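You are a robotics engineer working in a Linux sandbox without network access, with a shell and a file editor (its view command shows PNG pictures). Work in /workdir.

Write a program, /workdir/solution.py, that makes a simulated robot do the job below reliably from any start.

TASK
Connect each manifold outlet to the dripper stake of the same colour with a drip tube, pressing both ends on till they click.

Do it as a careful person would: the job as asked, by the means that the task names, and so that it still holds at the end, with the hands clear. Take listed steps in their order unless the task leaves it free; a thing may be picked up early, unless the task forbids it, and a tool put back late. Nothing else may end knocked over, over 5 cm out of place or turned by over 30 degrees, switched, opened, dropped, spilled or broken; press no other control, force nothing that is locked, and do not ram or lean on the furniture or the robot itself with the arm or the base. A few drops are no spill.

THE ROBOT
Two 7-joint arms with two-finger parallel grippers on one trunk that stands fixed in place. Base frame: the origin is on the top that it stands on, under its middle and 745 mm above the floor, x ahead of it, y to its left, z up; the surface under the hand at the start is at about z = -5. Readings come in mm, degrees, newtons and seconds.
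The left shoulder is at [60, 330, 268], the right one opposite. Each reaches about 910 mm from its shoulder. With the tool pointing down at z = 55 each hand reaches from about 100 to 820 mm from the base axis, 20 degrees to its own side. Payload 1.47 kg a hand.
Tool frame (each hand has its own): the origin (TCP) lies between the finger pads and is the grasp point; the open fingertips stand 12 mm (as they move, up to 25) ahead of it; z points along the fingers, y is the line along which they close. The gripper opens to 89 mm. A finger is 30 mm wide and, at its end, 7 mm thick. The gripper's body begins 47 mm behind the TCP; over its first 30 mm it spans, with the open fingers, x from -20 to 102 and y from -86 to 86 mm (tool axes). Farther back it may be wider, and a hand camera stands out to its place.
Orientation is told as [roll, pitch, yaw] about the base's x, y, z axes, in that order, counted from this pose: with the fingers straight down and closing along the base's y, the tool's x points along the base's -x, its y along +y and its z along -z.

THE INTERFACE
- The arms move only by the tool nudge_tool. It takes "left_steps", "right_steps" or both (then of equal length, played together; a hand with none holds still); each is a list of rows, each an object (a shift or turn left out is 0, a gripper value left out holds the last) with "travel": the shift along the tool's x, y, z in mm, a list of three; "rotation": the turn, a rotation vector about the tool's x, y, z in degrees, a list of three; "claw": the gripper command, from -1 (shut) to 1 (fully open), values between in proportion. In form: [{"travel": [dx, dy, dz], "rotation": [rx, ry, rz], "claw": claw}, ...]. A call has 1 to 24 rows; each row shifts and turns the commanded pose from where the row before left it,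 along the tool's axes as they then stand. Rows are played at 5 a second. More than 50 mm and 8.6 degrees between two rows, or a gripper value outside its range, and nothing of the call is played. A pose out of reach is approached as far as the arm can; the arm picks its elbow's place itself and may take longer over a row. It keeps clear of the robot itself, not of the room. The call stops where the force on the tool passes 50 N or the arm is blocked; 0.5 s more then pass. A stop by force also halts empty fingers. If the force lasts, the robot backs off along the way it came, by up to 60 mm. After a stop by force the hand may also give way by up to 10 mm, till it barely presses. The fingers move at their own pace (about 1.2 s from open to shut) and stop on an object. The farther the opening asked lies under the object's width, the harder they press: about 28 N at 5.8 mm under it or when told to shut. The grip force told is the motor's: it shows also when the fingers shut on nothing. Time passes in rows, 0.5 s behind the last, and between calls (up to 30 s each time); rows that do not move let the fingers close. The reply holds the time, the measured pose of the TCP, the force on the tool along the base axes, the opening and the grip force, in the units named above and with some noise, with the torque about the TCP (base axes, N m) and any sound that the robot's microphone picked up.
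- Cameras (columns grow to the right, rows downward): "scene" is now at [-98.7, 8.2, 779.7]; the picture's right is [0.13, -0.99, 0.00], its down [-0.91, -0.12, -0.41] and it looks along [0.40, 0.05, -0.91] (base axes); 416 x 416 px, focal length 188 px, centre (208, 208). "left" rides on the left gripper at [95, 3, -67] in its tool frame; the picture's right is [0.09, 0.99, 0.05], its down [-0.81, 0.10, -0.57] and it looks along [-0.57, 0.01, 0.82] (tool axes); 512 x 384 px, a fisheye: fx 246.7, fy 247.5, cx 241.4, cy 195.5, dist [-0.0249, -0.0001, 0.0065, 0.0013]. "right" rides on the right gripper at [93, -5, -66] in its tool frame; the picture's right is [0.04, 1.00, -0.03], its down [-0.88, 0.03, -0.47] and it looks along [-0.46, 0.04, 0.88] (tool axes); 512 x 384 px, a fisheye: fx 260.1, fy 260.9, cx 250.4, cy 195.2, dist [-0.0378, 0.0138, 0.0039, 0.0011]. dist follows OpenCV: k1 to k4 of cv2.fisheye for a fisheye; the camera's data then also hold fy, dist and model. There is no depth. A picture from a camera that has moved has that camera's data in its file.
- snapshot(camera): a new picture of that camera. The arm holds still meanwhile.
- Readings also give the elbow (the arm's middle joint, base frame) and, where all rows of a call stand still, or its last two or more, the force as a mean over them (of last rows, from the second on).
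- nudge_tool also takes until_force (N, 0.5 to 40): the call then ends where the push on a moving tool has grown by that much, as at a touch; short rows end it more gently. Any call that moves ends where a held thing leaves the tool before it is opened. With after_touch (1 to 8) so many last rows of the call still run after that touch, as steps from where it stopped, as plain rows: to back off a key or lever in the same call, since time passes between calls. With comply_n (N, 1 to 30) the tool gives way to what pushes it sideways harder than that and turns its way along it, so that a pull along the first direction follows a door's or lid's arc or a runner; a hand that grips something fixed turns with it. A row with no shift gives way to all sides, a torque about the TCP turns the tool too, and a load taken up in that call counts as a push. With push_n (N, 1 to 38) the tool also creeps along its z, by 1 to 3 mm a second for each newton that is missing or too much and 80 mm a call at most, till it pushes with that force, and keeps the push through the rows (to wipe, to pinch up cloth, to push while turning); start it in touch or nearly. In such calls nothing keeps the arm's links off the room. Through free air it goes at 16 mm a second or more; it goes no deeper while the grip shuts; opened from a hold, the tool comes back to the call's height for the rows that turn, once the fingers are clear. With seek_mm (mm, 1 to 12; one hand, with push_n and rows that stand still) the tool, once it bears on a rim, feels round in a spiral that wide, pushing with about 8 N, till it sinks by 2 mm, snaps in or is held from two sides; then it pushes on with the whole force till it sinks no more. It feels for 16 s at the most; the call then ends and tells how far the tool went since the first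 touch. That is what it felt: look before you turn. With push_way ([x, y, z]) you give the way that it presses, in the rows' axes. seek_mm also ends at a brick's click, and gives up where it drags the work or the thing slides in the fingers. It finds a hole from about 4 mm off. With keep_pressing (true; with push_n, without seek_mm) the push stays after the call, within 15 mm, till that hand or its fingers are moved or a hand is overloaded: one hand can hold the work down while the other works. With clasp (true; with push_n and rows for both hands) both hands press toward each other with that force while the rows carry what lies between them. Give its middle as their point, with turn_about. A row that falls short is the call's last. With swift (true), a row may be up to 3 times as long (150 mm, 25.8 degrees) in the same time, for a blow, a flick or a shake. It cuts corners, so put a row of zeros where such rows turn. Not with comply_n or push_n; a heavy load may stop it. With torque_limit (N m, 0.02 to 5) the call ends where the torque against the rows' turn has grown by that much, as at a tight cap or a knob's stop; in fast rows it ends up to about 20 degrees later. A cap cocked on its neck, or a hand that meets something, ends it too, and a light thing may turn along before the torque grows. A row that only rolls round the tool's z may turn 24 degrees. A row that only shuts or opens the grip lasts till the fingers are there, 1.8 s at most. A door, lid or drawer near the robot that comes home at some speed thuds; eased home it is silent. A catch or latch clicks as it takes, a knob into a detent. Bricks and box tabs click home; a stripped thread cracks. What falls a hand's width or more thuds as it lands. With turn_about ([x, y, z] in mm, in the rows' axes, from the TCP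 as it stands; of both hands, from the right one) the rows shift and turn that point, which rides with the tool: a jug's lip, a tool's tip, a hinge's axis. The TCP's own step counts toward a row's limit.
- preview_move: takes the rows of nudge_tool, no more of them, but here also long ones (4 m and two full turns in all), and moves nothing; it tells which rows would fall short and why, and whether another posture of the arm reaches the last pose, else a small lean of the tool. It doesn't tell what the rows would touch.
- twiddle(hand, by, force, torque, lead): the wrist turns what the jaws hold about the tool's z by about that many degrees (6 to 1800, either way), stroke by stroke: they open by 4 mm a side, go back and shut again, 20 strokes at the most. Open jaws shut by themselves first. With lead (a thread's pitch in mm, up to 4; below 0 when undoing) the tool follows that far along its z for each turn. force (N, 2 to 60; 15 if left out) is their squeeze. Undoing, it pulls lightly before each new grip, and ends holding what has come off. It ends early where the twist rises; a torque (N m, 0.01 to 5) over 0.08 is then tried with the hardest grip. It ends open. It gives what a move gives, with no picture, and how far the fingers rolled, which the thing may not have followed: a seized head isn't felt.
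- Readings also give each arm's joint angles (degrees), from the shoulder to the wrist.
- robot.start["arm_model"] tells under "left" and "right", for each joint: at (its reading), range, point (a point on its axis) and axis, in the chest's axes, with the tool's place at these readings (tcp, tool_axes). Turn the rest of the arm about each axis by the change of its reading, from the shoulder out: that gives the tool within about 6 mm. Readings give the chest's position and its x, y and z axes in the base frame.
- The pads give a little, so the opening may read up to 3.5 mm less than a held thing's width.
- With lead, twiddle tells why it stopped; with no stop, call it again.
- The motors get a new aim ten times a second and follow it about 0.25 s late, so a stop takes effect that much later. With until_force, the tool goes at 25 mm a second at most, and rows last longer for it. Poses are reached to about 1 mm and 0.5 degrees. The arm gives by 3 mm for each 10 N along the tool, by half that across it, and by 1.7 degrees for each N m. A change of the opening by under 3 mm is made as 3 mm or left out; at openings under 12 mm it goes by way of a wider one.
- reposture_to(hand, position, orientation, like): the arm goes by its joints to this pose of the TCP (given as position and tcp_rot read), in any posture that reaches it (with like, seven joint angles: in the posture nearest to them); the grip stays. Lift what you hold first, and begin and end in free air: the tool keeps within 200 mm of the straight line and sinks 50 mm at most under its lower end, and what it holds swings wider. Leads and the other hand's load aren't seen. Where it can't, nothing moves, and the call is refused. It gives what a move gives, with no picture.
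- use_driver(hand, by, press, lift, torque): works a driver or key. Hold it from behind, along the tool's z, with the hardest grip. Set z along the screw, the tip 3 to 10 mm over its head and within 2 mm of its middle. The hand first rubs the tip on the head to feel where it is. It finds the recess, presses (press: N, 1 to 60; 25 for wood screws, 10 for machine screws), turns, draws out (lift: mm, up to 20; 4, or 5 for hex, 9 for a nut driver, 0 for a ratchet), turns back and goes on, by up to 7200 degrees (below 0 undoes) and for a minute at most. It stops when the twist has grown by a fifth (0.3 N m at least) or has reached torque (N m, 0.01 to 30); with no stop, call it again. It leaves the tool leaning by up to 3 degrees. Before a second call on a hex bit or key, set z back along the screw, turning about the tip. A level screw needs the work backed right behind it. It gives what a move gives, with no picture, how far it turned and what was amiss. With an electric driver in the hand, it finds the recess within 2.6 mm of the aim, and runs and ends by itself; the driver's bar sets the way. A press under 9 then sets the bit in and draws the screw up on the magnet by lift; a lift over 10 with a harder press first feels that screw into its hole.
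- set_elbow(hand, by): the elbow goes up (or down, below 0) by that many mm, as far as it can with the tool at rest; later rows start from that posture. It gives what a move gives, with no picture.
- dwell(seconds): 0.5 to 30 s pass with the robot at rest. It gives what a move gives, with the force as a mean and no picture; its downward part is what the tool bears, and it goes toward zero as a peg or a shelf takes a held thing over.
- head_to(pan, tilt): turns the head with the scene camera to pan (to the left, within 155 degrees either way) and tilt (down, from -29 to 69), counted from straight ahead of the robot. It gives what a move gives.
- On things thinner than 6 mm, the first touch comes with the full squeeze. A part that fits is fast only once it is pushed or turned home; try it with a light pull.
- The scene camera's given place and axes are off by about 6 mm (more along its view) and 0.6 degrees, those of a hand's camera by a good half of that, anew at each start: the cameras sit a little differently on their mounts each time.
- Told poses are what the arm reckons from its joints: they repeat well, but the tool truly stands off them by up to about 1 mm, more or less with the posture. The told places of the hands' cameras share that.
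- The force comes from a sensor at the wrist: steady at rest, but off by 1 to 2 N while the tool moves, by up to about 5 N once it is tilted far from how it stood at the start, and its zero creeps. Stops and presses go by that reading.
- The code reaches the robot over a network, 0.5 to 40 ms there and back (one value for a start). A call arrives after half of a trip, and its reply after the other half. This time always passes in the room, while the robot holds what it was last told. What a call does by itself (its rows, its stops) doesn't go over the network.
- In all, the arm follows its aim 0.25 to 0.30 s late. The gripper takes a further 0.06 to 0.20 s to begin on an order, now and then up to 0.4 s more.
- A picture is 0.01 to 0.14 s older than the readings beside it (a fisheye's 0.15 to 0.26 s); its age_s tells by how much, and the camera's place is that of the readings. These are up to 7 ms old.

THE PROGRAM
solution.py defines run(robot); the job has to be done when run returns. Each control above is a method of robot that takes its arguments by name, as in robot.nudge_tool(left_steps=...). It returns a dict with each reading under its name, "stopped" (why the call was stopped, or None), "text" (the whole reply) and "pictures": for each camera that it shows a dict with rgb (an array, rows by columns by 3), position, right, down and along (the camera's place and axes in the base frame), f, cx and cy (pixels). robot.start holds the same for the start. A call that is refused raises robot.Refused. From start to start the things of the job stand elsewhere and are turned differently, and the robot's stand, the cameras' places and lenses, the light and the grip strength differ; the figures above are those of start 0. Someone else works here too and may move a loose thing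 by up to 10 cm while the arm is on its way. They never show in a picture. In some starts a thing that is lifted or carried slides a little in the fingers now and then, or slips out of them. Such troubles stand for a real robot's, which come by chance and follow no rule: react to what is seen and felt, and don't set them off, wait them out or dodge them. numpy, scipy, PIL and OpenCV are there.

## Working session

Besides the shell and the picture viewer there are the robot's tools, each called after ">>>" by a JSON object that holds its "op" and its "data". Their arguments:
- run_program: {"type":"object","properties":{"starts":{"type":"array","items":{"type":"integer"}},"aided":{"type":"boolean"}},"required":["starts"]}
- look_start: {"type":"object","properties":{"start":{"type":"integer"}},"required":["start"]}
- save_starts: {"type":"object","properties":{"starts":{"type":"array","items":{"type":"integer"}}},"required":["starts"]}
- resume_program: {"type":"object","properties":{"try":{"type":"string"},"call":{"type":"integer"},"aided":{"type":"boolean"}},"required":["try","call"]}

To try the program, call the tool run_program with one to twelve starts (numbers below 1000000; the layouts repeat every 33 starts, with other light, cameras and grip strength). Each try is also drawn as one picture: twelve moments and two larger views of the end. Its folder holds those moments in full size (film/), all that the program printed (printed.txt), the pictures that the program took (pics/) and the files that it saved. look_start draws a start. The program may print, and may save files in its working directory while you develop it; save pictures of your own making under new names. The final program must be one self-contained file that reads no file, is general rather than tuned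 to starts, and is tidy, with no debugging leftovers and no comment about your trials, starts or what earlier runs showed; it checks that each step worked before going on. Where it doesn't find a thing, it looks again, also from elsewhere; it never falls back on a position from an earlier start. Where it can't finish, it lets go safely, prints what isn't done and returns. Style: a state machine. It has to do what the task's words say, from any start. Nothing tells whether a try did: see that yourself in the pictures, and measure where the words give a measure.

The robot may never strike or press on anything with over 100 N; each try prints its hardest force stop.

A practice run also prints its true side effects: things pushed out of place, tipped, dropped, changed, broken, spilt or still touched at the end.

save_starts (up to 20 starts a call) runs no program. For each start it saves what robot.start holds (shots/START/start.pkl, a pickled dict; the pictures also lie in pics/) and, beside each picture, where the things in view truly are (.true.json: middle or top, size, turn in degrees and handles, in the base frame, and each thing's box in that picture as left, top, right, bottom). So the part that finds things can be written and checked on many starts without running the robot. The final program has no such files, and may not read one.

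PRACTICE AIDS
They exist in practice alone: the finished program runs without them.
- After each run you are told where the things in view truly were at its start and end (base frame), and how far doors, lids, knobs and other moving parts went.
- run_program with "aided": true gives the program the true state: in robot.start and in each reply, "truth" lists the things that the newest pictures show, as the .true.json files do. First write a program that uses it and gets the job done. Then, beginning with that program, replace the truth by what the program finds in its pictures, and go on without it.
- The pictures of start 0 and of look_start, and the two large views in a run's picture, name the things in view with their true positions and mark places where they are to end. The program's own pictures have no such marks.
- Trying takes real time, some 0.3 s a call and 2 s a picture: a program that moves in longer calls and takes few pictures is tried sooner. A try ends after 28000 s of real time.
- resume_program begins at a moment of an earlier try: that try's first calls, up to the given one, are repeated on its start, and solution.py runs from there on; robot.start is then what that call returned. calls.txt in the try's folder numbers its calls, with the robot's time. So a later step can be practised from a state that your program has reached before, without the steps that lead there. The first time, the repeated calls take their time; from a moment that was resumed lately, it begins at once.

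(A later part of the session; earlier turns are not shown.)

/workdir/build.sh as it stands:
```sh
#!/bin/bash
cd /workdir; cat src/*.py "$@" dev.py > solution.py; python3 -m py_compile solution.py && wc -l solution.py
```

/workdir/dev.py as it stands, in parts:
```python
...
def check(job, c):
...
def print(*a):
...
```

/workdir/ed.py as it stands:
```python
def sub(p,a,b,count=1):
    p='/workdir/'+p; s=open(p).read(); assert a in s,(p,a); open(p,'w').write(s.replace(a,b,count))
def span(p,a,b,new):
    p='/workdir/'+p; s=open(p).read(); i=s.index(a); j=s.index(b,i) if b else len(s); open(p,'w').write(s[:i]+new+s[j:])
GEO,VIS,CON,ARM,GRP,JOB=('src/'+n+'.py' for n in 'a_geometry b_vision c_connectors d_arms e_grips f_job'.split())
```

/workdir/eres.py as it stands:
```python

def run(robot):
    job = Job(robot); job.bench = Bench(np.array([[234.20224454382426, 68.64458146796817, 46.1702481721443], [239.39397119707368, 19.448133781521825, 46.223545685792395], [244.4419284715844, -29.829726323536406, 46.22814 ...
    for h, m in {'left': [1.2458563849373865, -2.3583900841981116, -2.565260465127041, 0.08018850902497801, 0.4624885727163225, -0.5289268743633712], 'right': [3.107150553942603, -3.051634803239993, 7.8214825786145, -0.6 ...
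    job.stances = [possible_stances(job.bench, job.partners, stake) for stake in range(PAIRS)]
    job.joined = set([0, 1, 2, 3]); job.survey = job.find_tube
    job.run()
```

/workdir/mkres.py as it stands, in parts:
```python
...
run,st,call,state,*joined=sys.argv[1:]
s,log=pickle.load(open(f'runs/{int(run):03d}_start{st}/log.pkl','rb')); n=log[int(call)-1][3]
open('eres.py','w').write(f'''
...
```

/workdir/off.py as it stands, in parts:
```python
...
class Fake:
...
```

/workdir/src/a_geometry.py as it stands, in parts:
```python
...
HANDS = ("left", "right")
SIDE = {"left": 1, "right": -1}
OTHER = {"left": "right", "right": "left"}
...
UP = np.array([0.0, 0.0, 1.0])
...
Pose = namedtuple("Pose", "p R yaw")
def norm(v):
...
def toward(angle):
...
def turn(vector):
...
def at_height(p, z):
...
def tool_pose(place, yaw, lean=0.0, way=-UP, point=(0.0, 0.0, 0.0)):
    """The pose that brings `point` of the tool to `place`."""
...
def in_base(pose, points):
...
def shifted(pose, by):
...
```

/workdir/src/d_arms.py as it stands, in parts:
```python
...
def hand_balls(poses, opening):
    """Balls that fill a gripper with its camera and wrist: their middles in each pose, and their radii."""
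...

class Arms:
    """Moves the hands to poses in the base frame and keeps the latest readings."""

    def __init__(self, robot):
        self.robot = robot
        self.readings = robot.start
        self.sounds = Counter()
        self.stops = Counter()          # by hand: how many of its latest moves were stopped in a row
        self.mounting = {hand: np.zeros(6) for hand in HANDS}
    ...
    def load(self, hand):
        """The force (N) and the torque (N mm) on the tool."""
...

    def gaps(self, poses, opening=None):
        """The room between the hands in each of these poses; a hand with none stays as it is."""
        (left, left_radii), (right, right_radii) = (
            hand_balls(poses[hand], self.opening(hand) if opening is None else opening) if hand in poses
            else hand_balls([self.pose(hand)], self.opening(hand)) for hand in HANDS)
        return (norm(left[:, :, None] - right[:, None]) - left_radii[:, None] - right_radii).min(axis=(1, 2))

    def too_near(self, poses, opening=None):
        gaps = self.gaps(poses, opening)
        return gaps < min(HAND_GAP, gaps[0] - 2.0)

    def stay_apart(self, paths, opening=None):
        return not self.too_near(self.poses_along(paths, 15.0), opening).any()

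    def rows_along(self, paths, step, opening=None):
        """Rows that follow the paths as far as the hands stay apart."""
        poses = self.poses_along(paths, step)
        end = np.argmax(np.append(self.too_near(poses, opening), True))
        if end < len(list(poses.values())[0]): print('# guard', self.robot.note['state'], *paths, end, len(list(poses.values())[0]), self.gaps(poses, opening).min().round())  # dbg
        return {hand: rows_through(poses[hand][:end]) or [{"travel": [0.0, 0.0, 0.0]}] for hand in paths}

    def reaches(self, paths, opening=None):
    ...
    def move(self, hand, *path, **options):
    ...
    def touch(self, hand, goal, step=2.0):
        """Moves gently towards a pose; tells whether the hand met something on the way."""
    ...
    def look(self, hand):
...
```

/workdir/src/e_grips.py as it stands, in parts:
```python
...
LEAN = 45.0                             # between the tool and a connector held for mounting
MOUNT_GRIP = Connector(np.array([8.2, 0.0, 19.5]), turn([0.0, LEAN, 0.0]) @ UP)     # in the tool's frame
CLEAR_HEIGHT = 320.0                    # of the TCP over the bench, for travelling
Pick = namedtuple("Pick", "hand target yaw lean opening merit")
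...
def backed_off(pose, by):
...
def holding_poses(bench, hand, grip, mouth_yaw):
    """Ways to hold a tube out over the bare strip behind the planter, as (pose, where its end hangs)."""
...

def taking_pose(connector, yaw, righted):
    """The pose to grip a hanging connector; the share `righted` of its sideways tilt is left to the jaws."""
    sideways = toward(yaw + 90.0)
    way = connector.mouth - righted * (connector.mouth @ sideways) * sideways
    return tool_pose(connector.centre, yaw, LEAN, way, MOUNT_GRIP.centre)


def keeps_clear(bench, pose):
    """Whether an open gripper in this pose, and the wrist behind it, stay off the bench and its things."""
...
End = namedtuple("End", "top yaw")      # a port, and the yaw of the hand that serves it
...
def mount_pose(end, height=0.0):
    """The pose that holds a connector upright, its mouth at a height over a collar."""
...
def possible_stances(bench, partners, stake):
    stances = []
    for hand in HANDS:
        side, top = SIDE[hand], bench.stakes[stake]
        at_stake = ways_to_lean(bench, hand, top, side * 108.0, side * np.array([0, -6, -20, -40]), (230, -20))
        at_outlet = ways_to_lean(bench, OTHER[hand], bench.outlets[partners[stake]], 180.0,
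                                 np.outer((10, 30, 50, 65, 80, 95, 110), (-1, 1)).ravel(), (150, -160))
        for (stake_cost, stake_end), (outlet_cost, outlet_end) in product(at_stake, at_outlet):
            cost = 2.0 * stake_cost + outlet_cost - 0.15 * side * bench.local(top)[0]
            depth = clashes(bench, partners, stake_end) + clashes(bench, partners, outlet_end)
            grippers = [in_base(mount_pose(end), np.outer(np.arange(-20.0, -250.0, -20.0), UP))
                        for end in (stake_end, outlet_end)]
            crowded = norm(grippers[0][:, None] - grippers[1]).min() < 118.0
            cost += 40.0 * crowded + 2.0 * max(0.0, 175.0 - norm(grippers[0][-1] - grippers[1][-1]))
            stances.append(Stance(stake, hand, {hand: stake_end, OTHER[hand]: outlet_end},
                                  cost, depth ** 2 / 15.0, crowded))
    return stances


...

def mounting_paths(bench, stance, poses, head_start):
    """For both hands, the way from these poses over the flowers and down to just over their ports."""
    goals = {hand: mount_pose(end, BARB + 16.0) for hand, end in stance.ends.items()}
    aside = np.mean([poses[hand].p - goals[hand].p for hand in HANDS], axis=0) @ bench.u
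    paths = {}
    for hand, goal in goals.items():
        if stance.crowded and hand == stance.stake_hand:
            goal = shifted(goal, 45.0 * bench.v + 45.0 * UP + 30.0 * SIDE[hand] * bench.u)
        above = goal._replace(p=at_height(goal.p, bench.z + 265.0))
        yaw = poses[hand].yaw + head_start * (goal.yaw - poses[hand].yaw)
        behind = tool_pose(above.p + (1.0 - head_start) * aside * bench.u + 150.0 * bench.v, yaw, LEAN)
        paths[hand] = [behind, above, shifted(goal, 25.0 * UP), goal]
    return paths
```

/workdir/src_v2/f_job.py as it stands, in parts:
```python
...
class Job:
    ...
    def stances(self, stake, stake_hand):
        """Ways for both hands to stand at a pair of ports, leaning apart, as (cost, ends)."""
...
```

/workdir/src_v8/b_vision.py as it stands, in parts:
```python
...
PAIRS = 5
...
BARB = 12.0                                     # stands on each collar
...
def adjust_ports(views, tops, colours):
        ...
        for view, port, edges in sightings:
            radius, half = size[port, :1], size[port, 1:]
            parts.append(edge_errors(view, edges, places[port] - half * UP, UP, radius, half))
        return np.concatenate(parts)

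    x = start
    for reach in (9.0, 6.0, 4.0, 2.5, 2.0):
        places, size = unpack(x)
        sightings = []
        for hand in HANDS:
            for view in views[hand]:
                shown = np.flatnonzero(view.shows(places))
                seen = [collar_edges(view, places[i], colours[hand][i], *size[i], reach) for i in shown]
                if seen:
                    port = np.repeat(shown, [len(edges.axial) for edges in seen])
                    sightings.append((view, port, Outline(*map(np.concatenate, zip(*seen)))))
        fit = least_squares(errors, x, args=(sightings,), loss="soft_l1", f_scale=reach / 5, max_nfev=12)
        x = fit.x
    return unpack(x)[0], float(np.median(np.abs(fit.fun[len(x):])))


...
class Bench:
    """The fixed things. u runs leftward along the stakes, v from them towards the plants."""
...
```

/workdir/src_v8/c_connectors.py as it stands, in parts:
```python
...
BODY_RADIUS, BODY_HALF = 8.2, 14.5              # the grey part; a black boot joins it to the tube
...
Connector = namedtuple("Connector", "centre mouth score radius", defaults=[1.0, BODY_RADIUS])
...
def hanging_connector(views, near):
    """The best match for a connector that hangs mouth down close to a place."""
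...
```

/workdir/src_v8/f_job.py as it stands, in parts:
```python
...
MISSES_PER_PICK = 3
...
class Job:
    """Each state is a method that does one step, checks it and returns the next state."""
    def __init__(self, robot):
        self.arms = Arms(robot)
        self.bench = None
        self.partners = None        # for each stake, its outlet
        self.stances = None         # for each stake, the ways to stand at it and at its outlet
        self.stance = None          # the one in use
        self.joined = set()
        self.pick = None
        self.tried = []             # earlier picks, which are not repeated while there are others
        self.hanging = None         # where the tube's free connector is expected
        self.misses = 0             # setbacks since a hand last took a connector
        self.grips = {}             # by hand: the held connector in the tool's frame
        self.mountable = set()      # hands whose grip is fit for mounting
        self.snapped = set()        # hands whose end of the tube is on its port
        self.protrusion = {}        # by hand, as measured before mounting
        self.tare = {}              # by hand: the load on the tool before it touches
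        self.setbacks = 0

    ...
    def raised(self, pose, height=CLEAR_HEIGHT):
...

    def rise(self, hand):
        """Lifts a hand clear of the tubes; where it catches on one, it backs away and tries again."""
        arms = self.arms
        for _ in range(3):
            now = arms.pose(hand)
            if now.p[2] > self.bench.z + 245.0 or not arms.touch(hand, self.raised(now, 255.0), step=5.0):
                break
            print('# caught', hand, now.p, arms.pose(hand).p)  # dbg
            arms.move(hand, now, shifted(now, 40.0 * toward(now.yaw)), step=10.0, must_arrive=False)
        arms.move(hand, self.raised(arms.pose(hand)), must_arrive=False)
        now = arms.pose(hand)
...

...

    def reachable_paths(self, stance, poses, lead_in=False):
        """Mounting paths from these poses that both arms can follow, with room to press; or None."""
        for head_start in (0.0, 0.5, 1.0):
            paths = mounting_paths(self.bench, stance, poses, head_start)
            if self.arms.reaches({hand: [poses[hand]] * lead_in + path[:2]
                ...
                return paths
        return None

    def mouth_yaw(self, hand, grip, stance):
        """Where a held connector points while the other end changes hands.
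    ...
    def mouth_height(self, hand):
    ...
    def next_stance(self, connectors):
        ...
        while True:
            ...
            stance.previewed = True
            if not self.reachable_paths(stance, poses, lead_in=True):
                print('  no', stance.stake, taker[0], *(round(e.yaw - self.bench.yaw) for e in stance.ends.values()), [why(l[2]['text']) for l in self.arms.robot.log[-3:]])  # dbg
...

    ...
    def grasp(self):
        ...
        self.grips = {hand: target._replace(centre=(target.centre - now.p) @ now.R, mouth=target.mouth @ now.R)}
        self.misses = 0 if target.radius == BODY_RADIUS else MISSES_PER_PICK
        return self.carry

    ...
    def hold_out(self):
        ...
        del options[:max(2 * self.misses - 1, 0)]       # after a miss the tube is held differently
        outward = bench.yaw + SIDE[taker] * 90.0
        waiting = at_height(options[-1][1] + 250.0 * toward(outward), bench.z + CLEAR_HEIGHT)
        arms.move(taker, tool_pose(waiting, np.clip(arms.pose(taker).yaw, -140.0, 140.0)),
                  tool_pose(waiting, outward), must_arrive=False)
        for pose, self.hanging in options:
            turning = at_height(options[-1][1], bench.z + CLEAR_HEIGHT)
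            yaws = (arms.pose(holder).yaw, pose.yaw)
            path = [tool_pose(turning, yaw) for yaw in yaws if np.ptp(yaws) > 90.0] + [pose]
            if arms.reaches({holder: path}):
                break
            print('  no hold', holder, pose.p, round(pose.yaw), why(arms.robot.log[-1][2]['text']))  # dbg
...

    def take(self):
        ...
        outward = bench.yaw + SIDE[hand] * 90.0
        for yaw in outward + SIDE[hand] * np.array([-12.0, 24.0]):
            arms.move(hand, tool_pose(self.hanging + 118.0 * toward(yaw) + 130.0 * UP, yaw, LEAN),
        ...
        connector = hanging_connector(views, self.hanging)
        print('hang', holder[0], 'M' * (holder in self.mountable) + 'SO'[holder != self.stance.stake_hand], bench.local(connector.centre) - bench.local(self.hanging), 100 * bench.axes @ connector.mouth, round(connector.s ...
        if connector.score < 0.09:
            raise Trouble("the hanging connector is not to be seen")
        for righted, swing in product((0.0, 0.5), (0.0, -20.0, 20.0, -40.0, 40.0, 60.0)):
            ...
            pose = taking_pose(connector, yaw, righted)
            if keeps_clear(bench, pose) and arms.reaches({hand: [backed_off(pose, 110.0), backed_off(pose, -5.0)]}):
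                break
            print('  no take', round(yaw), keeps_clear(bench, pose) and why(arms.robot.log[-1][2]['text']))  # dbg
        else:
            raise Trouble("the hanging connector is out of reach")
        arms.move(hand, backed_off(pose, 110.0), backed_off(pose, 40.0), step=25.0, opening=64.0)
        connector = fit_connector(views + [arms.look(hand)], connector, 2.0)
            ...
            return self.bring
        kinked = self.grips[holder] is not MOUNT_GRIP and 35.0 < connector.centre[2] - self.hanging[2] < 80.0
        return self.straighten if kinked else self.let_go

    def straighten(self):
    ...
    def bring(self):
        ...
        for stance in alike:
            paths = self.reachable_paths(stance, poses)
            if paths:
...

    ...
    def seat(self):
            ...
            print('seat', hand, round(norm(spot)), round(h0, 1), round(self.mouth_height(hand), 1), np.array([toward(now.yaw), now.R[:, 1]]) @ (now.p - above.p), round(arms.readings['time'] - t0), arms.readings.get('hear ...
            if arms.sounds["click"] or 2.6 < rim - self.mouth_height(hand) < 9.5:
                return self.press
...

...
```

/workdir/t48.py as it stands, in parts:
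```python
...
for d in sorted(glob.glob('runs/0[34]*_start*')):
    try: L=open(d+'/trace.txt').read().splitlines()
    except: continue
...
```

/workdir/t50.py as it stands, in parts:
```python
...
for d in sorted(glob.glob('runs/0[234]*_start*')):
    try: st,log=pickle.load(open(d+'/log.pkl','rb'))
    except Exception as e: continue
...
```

```bash
cd /workdir && python - <<'E'
from ed import *
span(JOB,'''        for yaw in outward + SIDE[hand] * np.array([-12.0, 24.0]):''','''        print('hang',''','''        sightings = []
        for swing, height in ((-12.0, 130.0), (24.0, 130.0), (4.0, 75.0)):
            yaw = outward + SIDE[hand] * swing
            arms.move(hand, tool_pose(self.hanging + 118.0 * toward(yaw) + height * UP, yaw, LEAN),
                      opening=89.0, must_arrive=False)
            view = arms.look(hand)
            sightings += [(hanging_connector([earlier, view], self.hanging), [earlier, view]) for earlier in views]
            views.append(view)
            if any(connector.score > 0.22 for connector, _ in sightings):
                break
        connector, views = max(sightings, key=lambda sighting: sighting[0].score)
''')
sub(JOB,"round(connector.score, 2), check(self, connector))  # dbg","[round(s[0].score, 2) for s in sightings], check(self, connector))  # dbg")
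sub(JOB,'''            if keeps_clear(bench, pose) and arms.reaches({hand: [backed_off(pose, 110.0), backed_off(pose, -5.0)]}):
''','''            near = backed_off(pose, 40.0)
            way_in = [shifted(near, 55.0 * toward(yaw) + 40.0 * UP), near]
            if keeps_clear(bench, pose) and arms.reaches({hand: way_in + [backed_off(pose, -5.0)]}, opening=64.0):
''')
sub(JOB,"arms.move(hand, backed_off(pose, 110.0), backed_off(pose, 40.0), step=25.0, opening=64.0)","arms.move(hand, *way_in, step=25.0, opening=64.0)")
sub(JOB,'''        kinked = self.grips[holder] is not MOUNT_GRIP and 35.0 < connector.centre[2] - self.hanging[2] < 80.0
        return self.straighten if kinked else self.let_go
''','''        kinked = self.setbacks > MISSES_PER_PICK or 35.0 < connector.centre[2] - self.hanging[2] < 80.0
        return self.straighten if kinked and self.grips[holder] is not MOUNT_GRIP else self.let_go
''')
sub(JOB,'''            if arms.sounds["click"] or 2.6 < rim - self.mouth_height(hand) < 9.5:''',
'''            if arms.sounds["click"] or rim - 9.5 < self.mouth_height(hand) < min(rim - 2.6, BARB + 2.0):''')
E
grep -n "^BARB\|^BODY" src/*.py; python - <<'E'
import glob,re
import numpy as np
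H=[]
for d in glob.glob('/workdir/runs/0[34]*_start*'):
    if d.split('/')[-1]<'038': continue
    try: L=open(d+'/trace.txt').read().splitlines()
    except: continue
    for a,b in zip(L,L[1:]):
        if re.match(r'\d+ seat (left|right)',a) and re.match(r'\d+ press (left|right)',b): w=a.split(); H.append((float(w[5]),float(w[4]),'snap' in b))
print(len(H),sorted(H)[-12:],sorted(H)[:5],[h for h in H if not h[2]])
E
cat > mkres2.py <<'E'
# mkres2.py run start call state : resumes with grips, stance and joined stakes taken from the log
import sys,pickle,re,numpy as np
run,st,call,state,*extra=sys.argv[1:]; d=f'runs/{int(run):03d}_start{st}'
s,log=pickle.load(open(d+'/log.pkl','rb')); n=log[int(call)][3]
L=[l.split() for l in open(d+'/trace.txt') if int(l.split()[0])<=int(call)]
joined=[int(l[2]) for l in L if l[1]=='joined']; plan=[l[2] for l in L if l[1]=='plan'][-1]
R=lambda x: f'np.array({x.tolist()})' if isinstance(x,np.ndarray) else repr(float(x))
grips='{'+', '.join(f"{h!r}: "+('MOUNT_GRIP' if abs(g[0][0]-8.2)<1e-9 else 'Connector('+', '.join(map(R,g))+')') for h,g in n['grips'].items())+'}'
open('eres.py','w').write(f'''

def run(robot):
    job = Job(robot); job.bench = Bench(np.array({n['tops'].tolist()})); job.partners = np.array([2, 0, 1, 4, 3])
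    for h, m in { {h:m.tolist() for h,m in n['mounting'].items()} }.items(): job.arms.mounting[h][:] = m
    job.stances = [possible_stances(job.bench, job.partners, stake) for stake in range(PAIRS)]
    job.joined = set({joined}); job.survey = job.{state}
    yaws = { {h:float(e[1]) for h,e in n['ends'].items()} }
    job.stance = min((s for s in job.stances[{plan[0]}] if s.stake_hand[0] == '{plan[1]}'), key=lambda s: sum(abs(s.ends[h].yaw - yaws[h]) for h in HANDS))
    job.grips = {grips}; job.mountable = {{h for h, g in job.grips.items() if g is MOUNT_GRIP}}
    job.pick = Pick('right', MOUNT_GRIP, 0, 0, 38, 0); job.hanging = np.array({np.array(n['hanging']).tolist()})
    {'; '.join(extra) or 'pass'}
    job.run()
''')
print(n['state'],joined,plan,grips[:200])
E
python mkres2.py 43 224 1391 straighten job.setbacks=4; ./build.sh eres.py
```

```text
src/b_vision.py:133:BARB = 12.0                                     # stands on each collar
src/c_connectors.py:3:BODY_RADIUS, BODY_HALF = 8.2, 14.5              # the grey part; a black boot joins it to the tube
370 [(9.4, 10.6, True), (9.4, 12.0, True), (9.4, 12.1, True), (9.4, 12.4, True), (9.5, 12.2, True), (9.6, 12.0, True), (9.6, 12.2, True), (9.6, 12.7, True), (9.7, 13.3, True), (9.7, 13.6, True), (10.1, 13.5, True), (13.8, 17.8, False)] [(-0.6, 0.6, False), (3.3, 3.6, False), (3.9, 7.9, True), (4.1, 6.8, True), (4.2, 8.1, True)] [(3.3, 3.6, False), (-0.6, 0.6, False), (13.8, 17.8, False)]
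let_go [4, 3, 2, 1] 0l+108+150/15+2 {'left': Connector(np.array([6.425781710896308, -0.504261285425302, 21.67188376369401]), np.array([0.8471208187735881, -0.0016134390875559368, -0.531397887853044]), 0.8266159892082214, 8.2), 'right': 
1741 solution.py
```

```bash
cd /workdir && python - <<'E'
from ed import *
sub(JOB,"min(rim - 2.6, BARB + 2.0):","min(rim - 2.6, BARB):")
E
cat eres.py | cut -c1-160 | tail -8; ./build.sh eres.py; ls runs | tail -3
```

```text
    job.stances = [possible_stances(job.bench, job.partners, stake) for stake in range(PAIRS)]
    job.joined = set([4, 3, 2, 1]); job.survey = job.straighten
    yaws = {'left': 121.85012152892435, 'right': 163.85012152892432}
    job.stance = min((s for s in job.stances[0] if s.stake_hand[0] == 'l'), key=lambda s: sum(abs(s.ends[h].yaw - yaws[h]) for h in HANDS))
    job.grips = {'left': Connector(np.array([6.425781710896308, -0.504261285425302, 21.67188376369401]), np.array([0.8471208187735881, -0.0016134390875559368, -
    job.pick = Pick('right', MOUNT_GRIP, 0, 0, 38, 0); job.hanging = np.array([527.8599452196387, 104.04705544488232, 139.6266209126656])
    job.setbacks=4
    job.run()
1741 solution.py
043_start229
043_start248
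043_start252
```

>>> {"op": "resume_program", "data": {"try": "043_start224", "call": 1391, "aided": true}}

```text
start 224: the program ran to its end; ended at 2111 s after 498 calls; force stops 2, the hardest at 121 N; side effects: none; picture: runs/044_start224/film.png
truly, at the start (base frame, mm): drip tube middle [134.0, 179.0, 2.0]; tube connector middle [147.0, 96.0, 7.0], turned -157.0 degrees; tube connector middle [168.0, 98.0, 7.0], turned 17.0 degrees; drip tube middle [190.0, 151.0, 6.0]; tube connector middle [240.0, 65.0, 7.0], turned 39.0 degrees; tube connector middle [284.0, 156.0, 7.0], turned 74.0 degrees; drip tube middle [455.0, 165.0, 2.0]; tube connector middle [470.0, 72.0, 7.0], turned 25.0 degrees; tube connector middle [525.0, 110.0, 7.0], turned 36.0 degrees; drip tube middle [419.0, -473.0, 4.0]; tube connector middle [328.0, -474.0, 7.0], turned 72.0 degrees; tube connector middle [369.0, -389.0, 8.0], turned 4.0 degrees; drip tube middle [451.0, -439.0, 2.0]; tube connector middle [514.0, -381.0, 7.0], turned 88.0 degrees; tube connector middle [531.0, -408.0, 7.0], turned 116.0 degrees; white daisy plant middle [519.0, 431.0, 158.0], turned 14.0 degrees
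truly, at the end (base frame, mm): drip tube middle [276.0, -120.0, 167.0]; tube connector middle [227.0, -129.0, 73.0], turned -150.0 degrees; tube connector middle [353.0, -150.0, 115.0], turned -86.0 degrees; drip tube middle [294.0, -108.0, 155.0]; tube connector middle [318.0, -4.0, 115.0], turned -7.0 degrees; tube connector middle [239.0, -178.0, 73.0], turned 132.0 degrees; drip tube middle [312.0, -264.0, 169.0]; tube connector middle [390.0, -295.0, 115.0], turned 146.0 degrees; tube connector middle [251.0, -227.0, 73.0], turned 134.0 degrees; drip tube middle [307.0, -251.0, 173.0]; tube connector middle [263.0, -275.0, 73.0], turned -61.0 degrees; tube connector middle [372.0, -222.0, 115.0], turned -36.0 degrees; drip tube middle [258.0, -72.0, 172.0]; tube connector middle [336.0, -77.0, 115.0], turned 114.0 degrees; tube connector middle [215.0, -81.0, 73.0], turned 85.0 degrees; white daisy plant middle [519.0, 431.0, 158.0], turned 14.0 degrees
2 # straightened 319
20 take: the hanging connector is not where it was seen
26 # guard recover left 4 17 -7.0
27 # guard recover left 1 4 -34.0
28 # guard recover left 1 5 -58.0
29 # guard recover left 1 4 -34.0
43 take: the hanging connector is out of reach
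64 take: the hanging connector is not where it was seen
88 # laid right 8.2 45 [-37.  230.   27.9] 15
146 # straightened 296
357 press: the connector did not click on
498 Each outlet is connected to its stake.
calls 498 real 1371 cpu 19
```

```bash
cd /workdir && grep -vE "no take|seen|plan" runs/044_start224/trace.txt | cut -c1-170 | head -50; python tail.py 44 224 15:30 | cut -c1-200; python show.py 44 224 3 0.7 15 20 43 159
```

```text
2 # straightened 319
16 hang r MO [-33.6   5.9 -58.7] [ 45.  -45.  -77.1] [0.44] err[-0.5 -0.1  1. ] dtilt 2
20     refit 0.0 err[ 19.7  51.7 -10.2] dtilt 5
25 back left 45 23
26 # guard recover left 4 17 -7.0
27 # guard recover left 1 4 -34.0
28 # guard recover left 1 5 -58.0
29 # guard recover left 1 4 -34.0
41 hang r MO [-32.3   1.  -58.7] [ 54.  -36.3 -75.9] [0.44] err[0.9 0.  1. ] dtilt 3
43 take: the hanging connector is out of reach
46 back left 160 45
60 hang r MO [-33.6  17.8 -62.8] [ 46.4 -49.2 -73.7] [0.38] err[-0.1 -0.9 -0.3] dtilt 6
64     refit 0.0 err[ 17.8  59.1 -18.2] dtilt 10
73 back left 80 23
88 # laid right 8.2 45 [-37.  230.   27.9] 15
92 back right 160 16
97 back left 160 10
119 pick left [ 592.1 -141.4    7.8] 8.2 -77.0 -18.0 38.0 20.0 moved 3 11 err[ 0.2  1.5 -6.2] dtilt 23
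134 hang l S [  0.3 -18.7 -20.5] [ -9.8  59.8 -79.6] [0.38] err[ 0.2 -1.3  1.3] dtilt 1
138     refit 0.08 err[ -1.1 -19.5   7. ] dtilt -9
144      held 16.4 n,y,m[ 2.7 -0.2  3. ] tilt 30/29
146 # straightened 296
160 hang r MO [-37.8 -13.4 -36.4] [-49.7 -43.3 -75.2] [0.4] err[ 0.8 -0.1  0.3] dtilt 0
164     refit 0.37 err[ 0.6 -0.7 -0.2] dtilt 0
172      held 16.8 n,y,m[0.6 0.1 0.1] tilt 41/41
177 over right 150 1.5 n,y,m[ 3.6 -0.3  2.8] tilt 0/19
185 seat right 0 16.1 16.0 [-0.1  0.5] 2  9/16.0/0 9/16.0/-0 11/16.0/-1
194 seat right 3 16.1 16.0 [-4.8 -0.3] 4  10/16.0/-1 8/16.0/-1 12/16.1/-2 12/16.0/-3 10/16.0/-2
200 seat right 0 15.8 15.8 [-0.1  0.6] 2  10/15.9/1 7/15.8/-1 11/15.8/-0
208 seat right 2 10.8 3.8 [3.1 0. ] 4  0/7.7/0 0/4.3/-0 11/4.0/-1 5/3.9/-3 13/3.8/-5
217 seat right 3 15.8 15.7 [-2.8 -1.8] 3  10/15.8/0 8/15.7/-0 11/15.7/-1 11/15.7/-1
225 seat right 3 15.7 15.9 [-0.9  2.2] 4  10/15.9/2 9/15.9/2 8/15.9/2 10/15.9/2 12/15.9/2
233 seat right 3 13.7 4.0 [ 4.6 -2.2] 4  3/10.0/-0 1/6.6/-0 2/4.0/-1 11/4.0/-0 8/4.0/-1
241 seat right 3 12.7 4.1 [4.7 2.3] 4  0/9.4/0 0/6.6/0 3/4.1/0 12/4.1/0 8/4.1/-1
248 seat right 6 15.1 15.1 [-5.6  0.5] 2  10/15.0/0 8/15.1/0 11/15.1/0
257 seat right 5 4.0 3.9 [4.1 0.1] 4  11/4.0/1 10/4.0/0 9/4.0/0 8/3.9/-1 12/3.9/-2
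266 seat right 5 15.2 15.2 [-6.1 -2. ] 4  11/15.3/1 10/15.2/0 8/15.3/-1 10/15.3/-1 12/15.2/-2
276 seat right 5 15.3 15.3 [-5.3  2.3] 4  10/15.4/0 8/15.4/0 12/15.4/0 7/15.3/-0 15/15.3/-0
286 seat right 4 5.5 3.9 [ 5.4 -2.4] 4  6/3.9/0 16/3.9/0 5/4.0/0 14/3.9/0 9/3.9/0
296 seat right 4 4.9 3.8 [2.4 2.3] 4  8/4.0/0 9/3.8/-1 8/3.8/-2 11/3.8/-4 9/3.8/-5
306 seat right 5 15.8 15.6 [-1.5 -5.1] 4  11/15.8/1 8/15.8/0 12/15.7/-1 9/15.6/-1 11/15.6/-1
313 seat right 5 15.7 15.7 [-0.7  5.1] 3  10/15.6/0 9/15.7/-1 8/15.6/-1 11/15.7/-1
322 seat right 8 12.4 8.6 [-10.9  -0.8] 4  6/11.3/-1 6/10.2/-1 8/9.6/-2 10/9.2/-2 8/8.6/-3
357 press right 15/7.5/-3 25/7.5/-3 28/7.4/-3 37/7.4/-3 32/7.3/-3 38/7.3/0 30/7.3/-0 38/5.9/3 32/5.8/3 38/4.8/5 36/4.6/5 26/4.7/6 25/4.7/6 16/4.7/6 11/4.6/6 10/4.6/6 2/4.
357 press: the connector did not click on
377 hang l MS [-13.9 -58.1 -77.1] [ -9.2 -38.5 -91.8] [0.08, 0.41, 0.22] err[ 1.2 -2.6  2.2] dtilt 0
381     refit 0.34 err[-0.3 -0.2  0.1] dtilt 0
387      held 16.8 n,y,m[-0.8  0.3  0.1] tilt 24/23
400 hang r MO [ -6.8   7.2 -68.4] [-14.4 -63.9 -75.5] [0.37] err[ 0.5 -1.3  0.2] dtilt -2
404     refit 0.37 err[ 0.9 -2.  -0.4] dtilt -1
17 take preview l4 every row is in reach
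18 take l10 |[608 -129 138] y106 J[23 62 24 44 2 75 141] o64 stops so far: 2, the hardest at 121 N
22 recover l1 |[608 -129 138] y106 J[23 61 24 44 2 75 141] o64 stops so far: 2, the hardest at 121 N
23 recover preview l2 left hand would fall short: row 2 (row 2: the arm is stretched; short by 87.0 mm and 0.0 degrees; no clear posture reaches the last pose from here; it does with the tool turned b
24 recover preview l2 left hand would fall short: row 2 (row 2: the arm is stretched; short by 54.0 mm and 0.0 degrees; no clear posture reaches the last pose from here; it does with the tool turned b
25 recover preview l2 left hand would fall short: row 2 (row 2: the arm is stretched; short by 12.0 mm and 0.0 degrees; no clear posture reaches the last pose from here; it does with the tool turned b
26 recover l3 |[616 -114 180] y106 J[24 62 24 35 2 83 141] o64 stops so far: 2, the hardest at 121 N
27 recover l3 until_force=4.0 |[616 -114 193] y106 J[25 65 23 28 2 88 141] o64 stops so far: 2, the hardest at 121 N
28 recover l1 |[616 -114 193] y106 J[25 64 24 28 2 88 141] o64 stops so far: 2, the hardest at 121 N
29 recover l1 |[616 -114 193] y106 J[25 65 24 28 2 88 141] o64 stops so far: 2, the hardest at 121 N
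30 recover l1 |[616 -114 193] y106 J[25 65 24 28 2 88 141] o64 stops so far: 2, the hardest at 121 N
```

View /workdir/v/a.png

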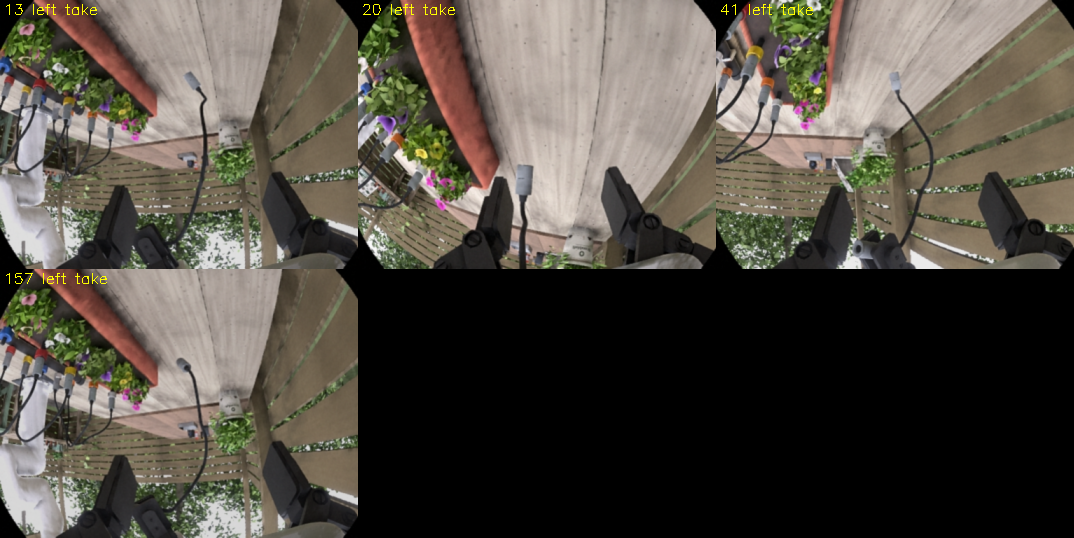

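```bash
cd /workdir && python - <<'E'
from ed import *
sub(JOB,'''        arms = self.arms
        for _ in range(3):
            now = arms.pose(hand)
            if now.p[2] > self.bench.z + 245.0''','''        arms = self.arms
        self.step_aside(hand)
        for _ in range(3):
            now = arms.pose(hand)
            if now.p[2] > self.bench.z + 245.0''')
sub(JOB,'''    def rise(self, hand):''','''    def step_aside(self, hand):
        """Brings a hand out from under the other one, if that is where it stands."""
        arms, now = self.arms, self.arms.pose(hand)
        for by, way in product(range(0, 180, 30), (SIDE[hand] * self.bench.u, toward(now.yaw))):
            aside = shifted(now, by * way)
            if arms.stay_apart({hand: [aside, self.raised(aside)]}):
                if by:
                    print('# aside', hand, by * way)  # dbg
                    arms.touch(hand, aside, step=5.0)
                return

    def rise(self, hand):''')
span(JOB,'''        for head_start in (0.0, 0.5, 1.0):
            paths = mounting_paths''','''        return None
''','''        for head_start, swerve in product((0.0, 0.5, 1.0), (0.0, 55.0)):
            paths = mounting_paths(self.bench, stance, poses, head_start, swerve)
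            if self.arms.reaches({hand: path[:3] + [shifted(path[-1], -30.0 * UP), backed_off(path[-1], 30.0)]
                                  for hand, path in paths.items()}, opening=2.0 * BODY_RADIUS):
                if swerve and self.grips: print('# swerve')  # dbg
                return paths
''')
sub(JOB,"def reachable_paths(self, stance, poses, lead_in=False):","def reachable_paths(self, stance, poses):")
sub(JOB,"self.reachable_paths(stance, poses, lead_in=True)","self.reachable_paths(stance, poses)")
sub(GRP,'''def mounting_paths(bench, stance, poses, head_start):
    """For both hands, the way from these poses over the flowers and down to just over their ports."""
''','''def mounting_paths(bench, stance, poses, head_start, swerve):
    """For both hands, the way from these poses over the flowers and down to just over their ports.

    The outlet's hand first swerves towards the robot by that much, to pass the other's wrist.
    """
''')
sub(GRP,'''        paths[hand] = [behind, above,''','''        start = shifted(poses[hand], swerve * (0.3 * UP if hand == stance.stake_hand else -0.2 * UP - bench.v))
        paths[hand] = [start, behind, above,''')
span(GRP,'''            grippers = [in_base(mount_pose(end)''','''            stances.append(''','''            room, = room_between(*(hand_balls([mount_pose(end)], 2.0 * BODY_RADIUS) for end in (stake_end, outlet_end)))
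            crowded = room < 2.0 * HAND_GAP + 1.0
            cost += 20.0 * crowded + 1.5 * max(0.0, 40.0 - room)
''')
sub(ARM,'''class Arms:''','''def room_between(balls, other_balls):
    (middles, radii), (other_middles, other_radii) = balls, other_balls
    return (norm(middles[:, :, None] - other_middles[:, None]) - radii[:, None] - other_radii).min(axis=(1, 2))


class Arms:''')
span(ARM,'''    def gaps(self''','''    def stay_apart''','''    def too_near(self, poses, opening=None):
        """In which of these poses the hands would come too near; a hand with none stays as it is."""
        room = room_between(*(hand_balls(poses.get(hand, [self.pose(hand)]),
                                         opening if opening and hand in poses else self.opening(hand))
                              for hand in HANDS))
        return room < min(HAND_GAP, room[0] - 2.0)

''')
sub(ARM,", self.gaps(poses, opening).min().round())  # dbg",")  # dbg")
# holding the tube better after a miss
sub(GRP,'''def taking_pose(''','''def better_holding_poses(pose, connector, places, outward):
    """Turns and shifts a holding pose so that the connector seen hangs at a place, tilted least outward."""
    changes = sorted((0.0, -25.0, 25.0, -50.0, 50.0), key=lambda change: 0.002 * abs(change)
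                     + abs(connector.mouth @ toward(outward - change)))
    for change, hanging in product(changes, places):
        R = turn(change * UP)
        yield Pose(hanging + R @ (pose.p - connector.centre), R @ pose.R, pose.yaw + change), hanging


def taking_pose(''')
span(JOB,'''        outward = bench.yaw + SIDE[taker] * 90.0
        waiting =''','''        for pose, self.hanging in options:''','''        outward = bench.yaw + SIDE[taker] * 90.0
        if self.missed and self.misses == 1:
            options[:0] = better_holding_poses(*self.missed, [options[0][1], options[-1][1]], outward)
        for distance in (250.0, 330.0, 410.0):
            waiting = at_height(options[-1][1] + distance * toward(outward), bench.z + CLEAR_HEIGHT)
            path = [tool_pose(waiting, yaw) for yaw in (np.clip(arms.pose(taker).yaw, -140.0, 140.0), outward)]
            if arms.stay_apart({taker: path}):
                break
        arms.move(taker, *path, must_arrive=False)
''')
sub(JOB,'''        if connector.score < 0.09:
''','''        self.missed = (arms.pose(holder), connector) if connector.score > 0.15 else None
        if connector.score < 0.09:
''')
sub(JOB,'''        self.misses = 0
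        self.mountable = self.mountable |''','''        self.misses, self.missed = 0, None
        self.mountable = self.mountable |''')
sub(JOB,'''        self.misses = 0 if target.radius == BODY_RADIUS else MISSES_PER_PICK
''','''        self.misses, self.missed = 0 if target.radius == BODY_RADIUS else MISSES_PER_PICK, None
''')
sub(JOB,'''        self.grips = {}             # by''','''        self.missed = None          # how the tube was held, and how its connector hung, when that was not taken
        self.grips = {}             # by''')
E
./build.sh && cat > t53.py <<'E'
# replays the hand-gap check on the planned and the real ways to the ports
exec(open('/workdir/off.py').read())
import collections
C=collections.Counter(); P=np.array([2,0,1,4,3]); bad=[]
for d in sorted(glob.glob('runs/04[03]_start*')+glob.glob('runs/038_start*')):
    st,log=pickle.load(open(d+'/log.pkl','rb')); J=Job(Fake(st)); A=J.arms; last=None; park=None
    for i,(n,k,r,note) in enumerate(log):
        if note is not last and note['state'] in('approach','bring'):
            b=J.bench=Bench(note['tops']); E={h:End(*e) for h,e in note['ends'].items()}
            sh=max(HANDS,key=lambda h:E[h].top[2]); s=int(np.argmin(norm(b.stakes-E[sh].top)))
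            S=min((t for t in possible_stances(b,P,s) if t.stake_hand==sh),key=lambda t:sum(abs(t.ends[h].yaw-E[h].yaw) for h in HANDS))
            if note['state']=='bring':
                A.winding={sh:SIDE[sh]*90,OTHER[sh]:E[OTHER[sh]].yaw}; poses={h:A.pose(h) for h in HANDS}
            else:
                A.winding={h:0 for h in HANDS}; o=OTHER[sh]
                pose,hanging=list(holding_poses(b,o,MOUNT_GRIP,J.mouth_yaw(o,MOUNT_GRIP,S)))[-1]; poses={o:pose,sh:tool_pose(hanging,b.yaw+SIDE[sh]*90.,LEAN)}
            res=''.join(str(int(A.stay_apart({h:p[:3]+[shifted(p[-1],-30*UP),backed_off(p[-1],30.)] for h,p in mounting_paths(b,S,poses,hs,sw).items()},16.4))) for hs,sw in product((0,.5,1),(0,55)))
            C[note['state'],res]+=1
            if res[:2]=='00': bad.append((d[5:],i,note['state'],s,sh[0],round(E[sh].yaw-b.yaw),round(E[OTHER[sh]].yaw-b.yaw),S.crowded,res))
        last=note
        if 'left_position' in r: A.readings=r
print(C); print(*bad[:25],sep='\n')
E
python t53.py
```

```text
1760 solution.py
Counter({('bring', '111111'): 191, ('approach', '111111'): 174, ('approach', '111101'): 40, ('approach', '110101'): 11, ('bring', '010101'): 8, ('bring', '110101'): 5, ('bring', '111101'): 2})
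```

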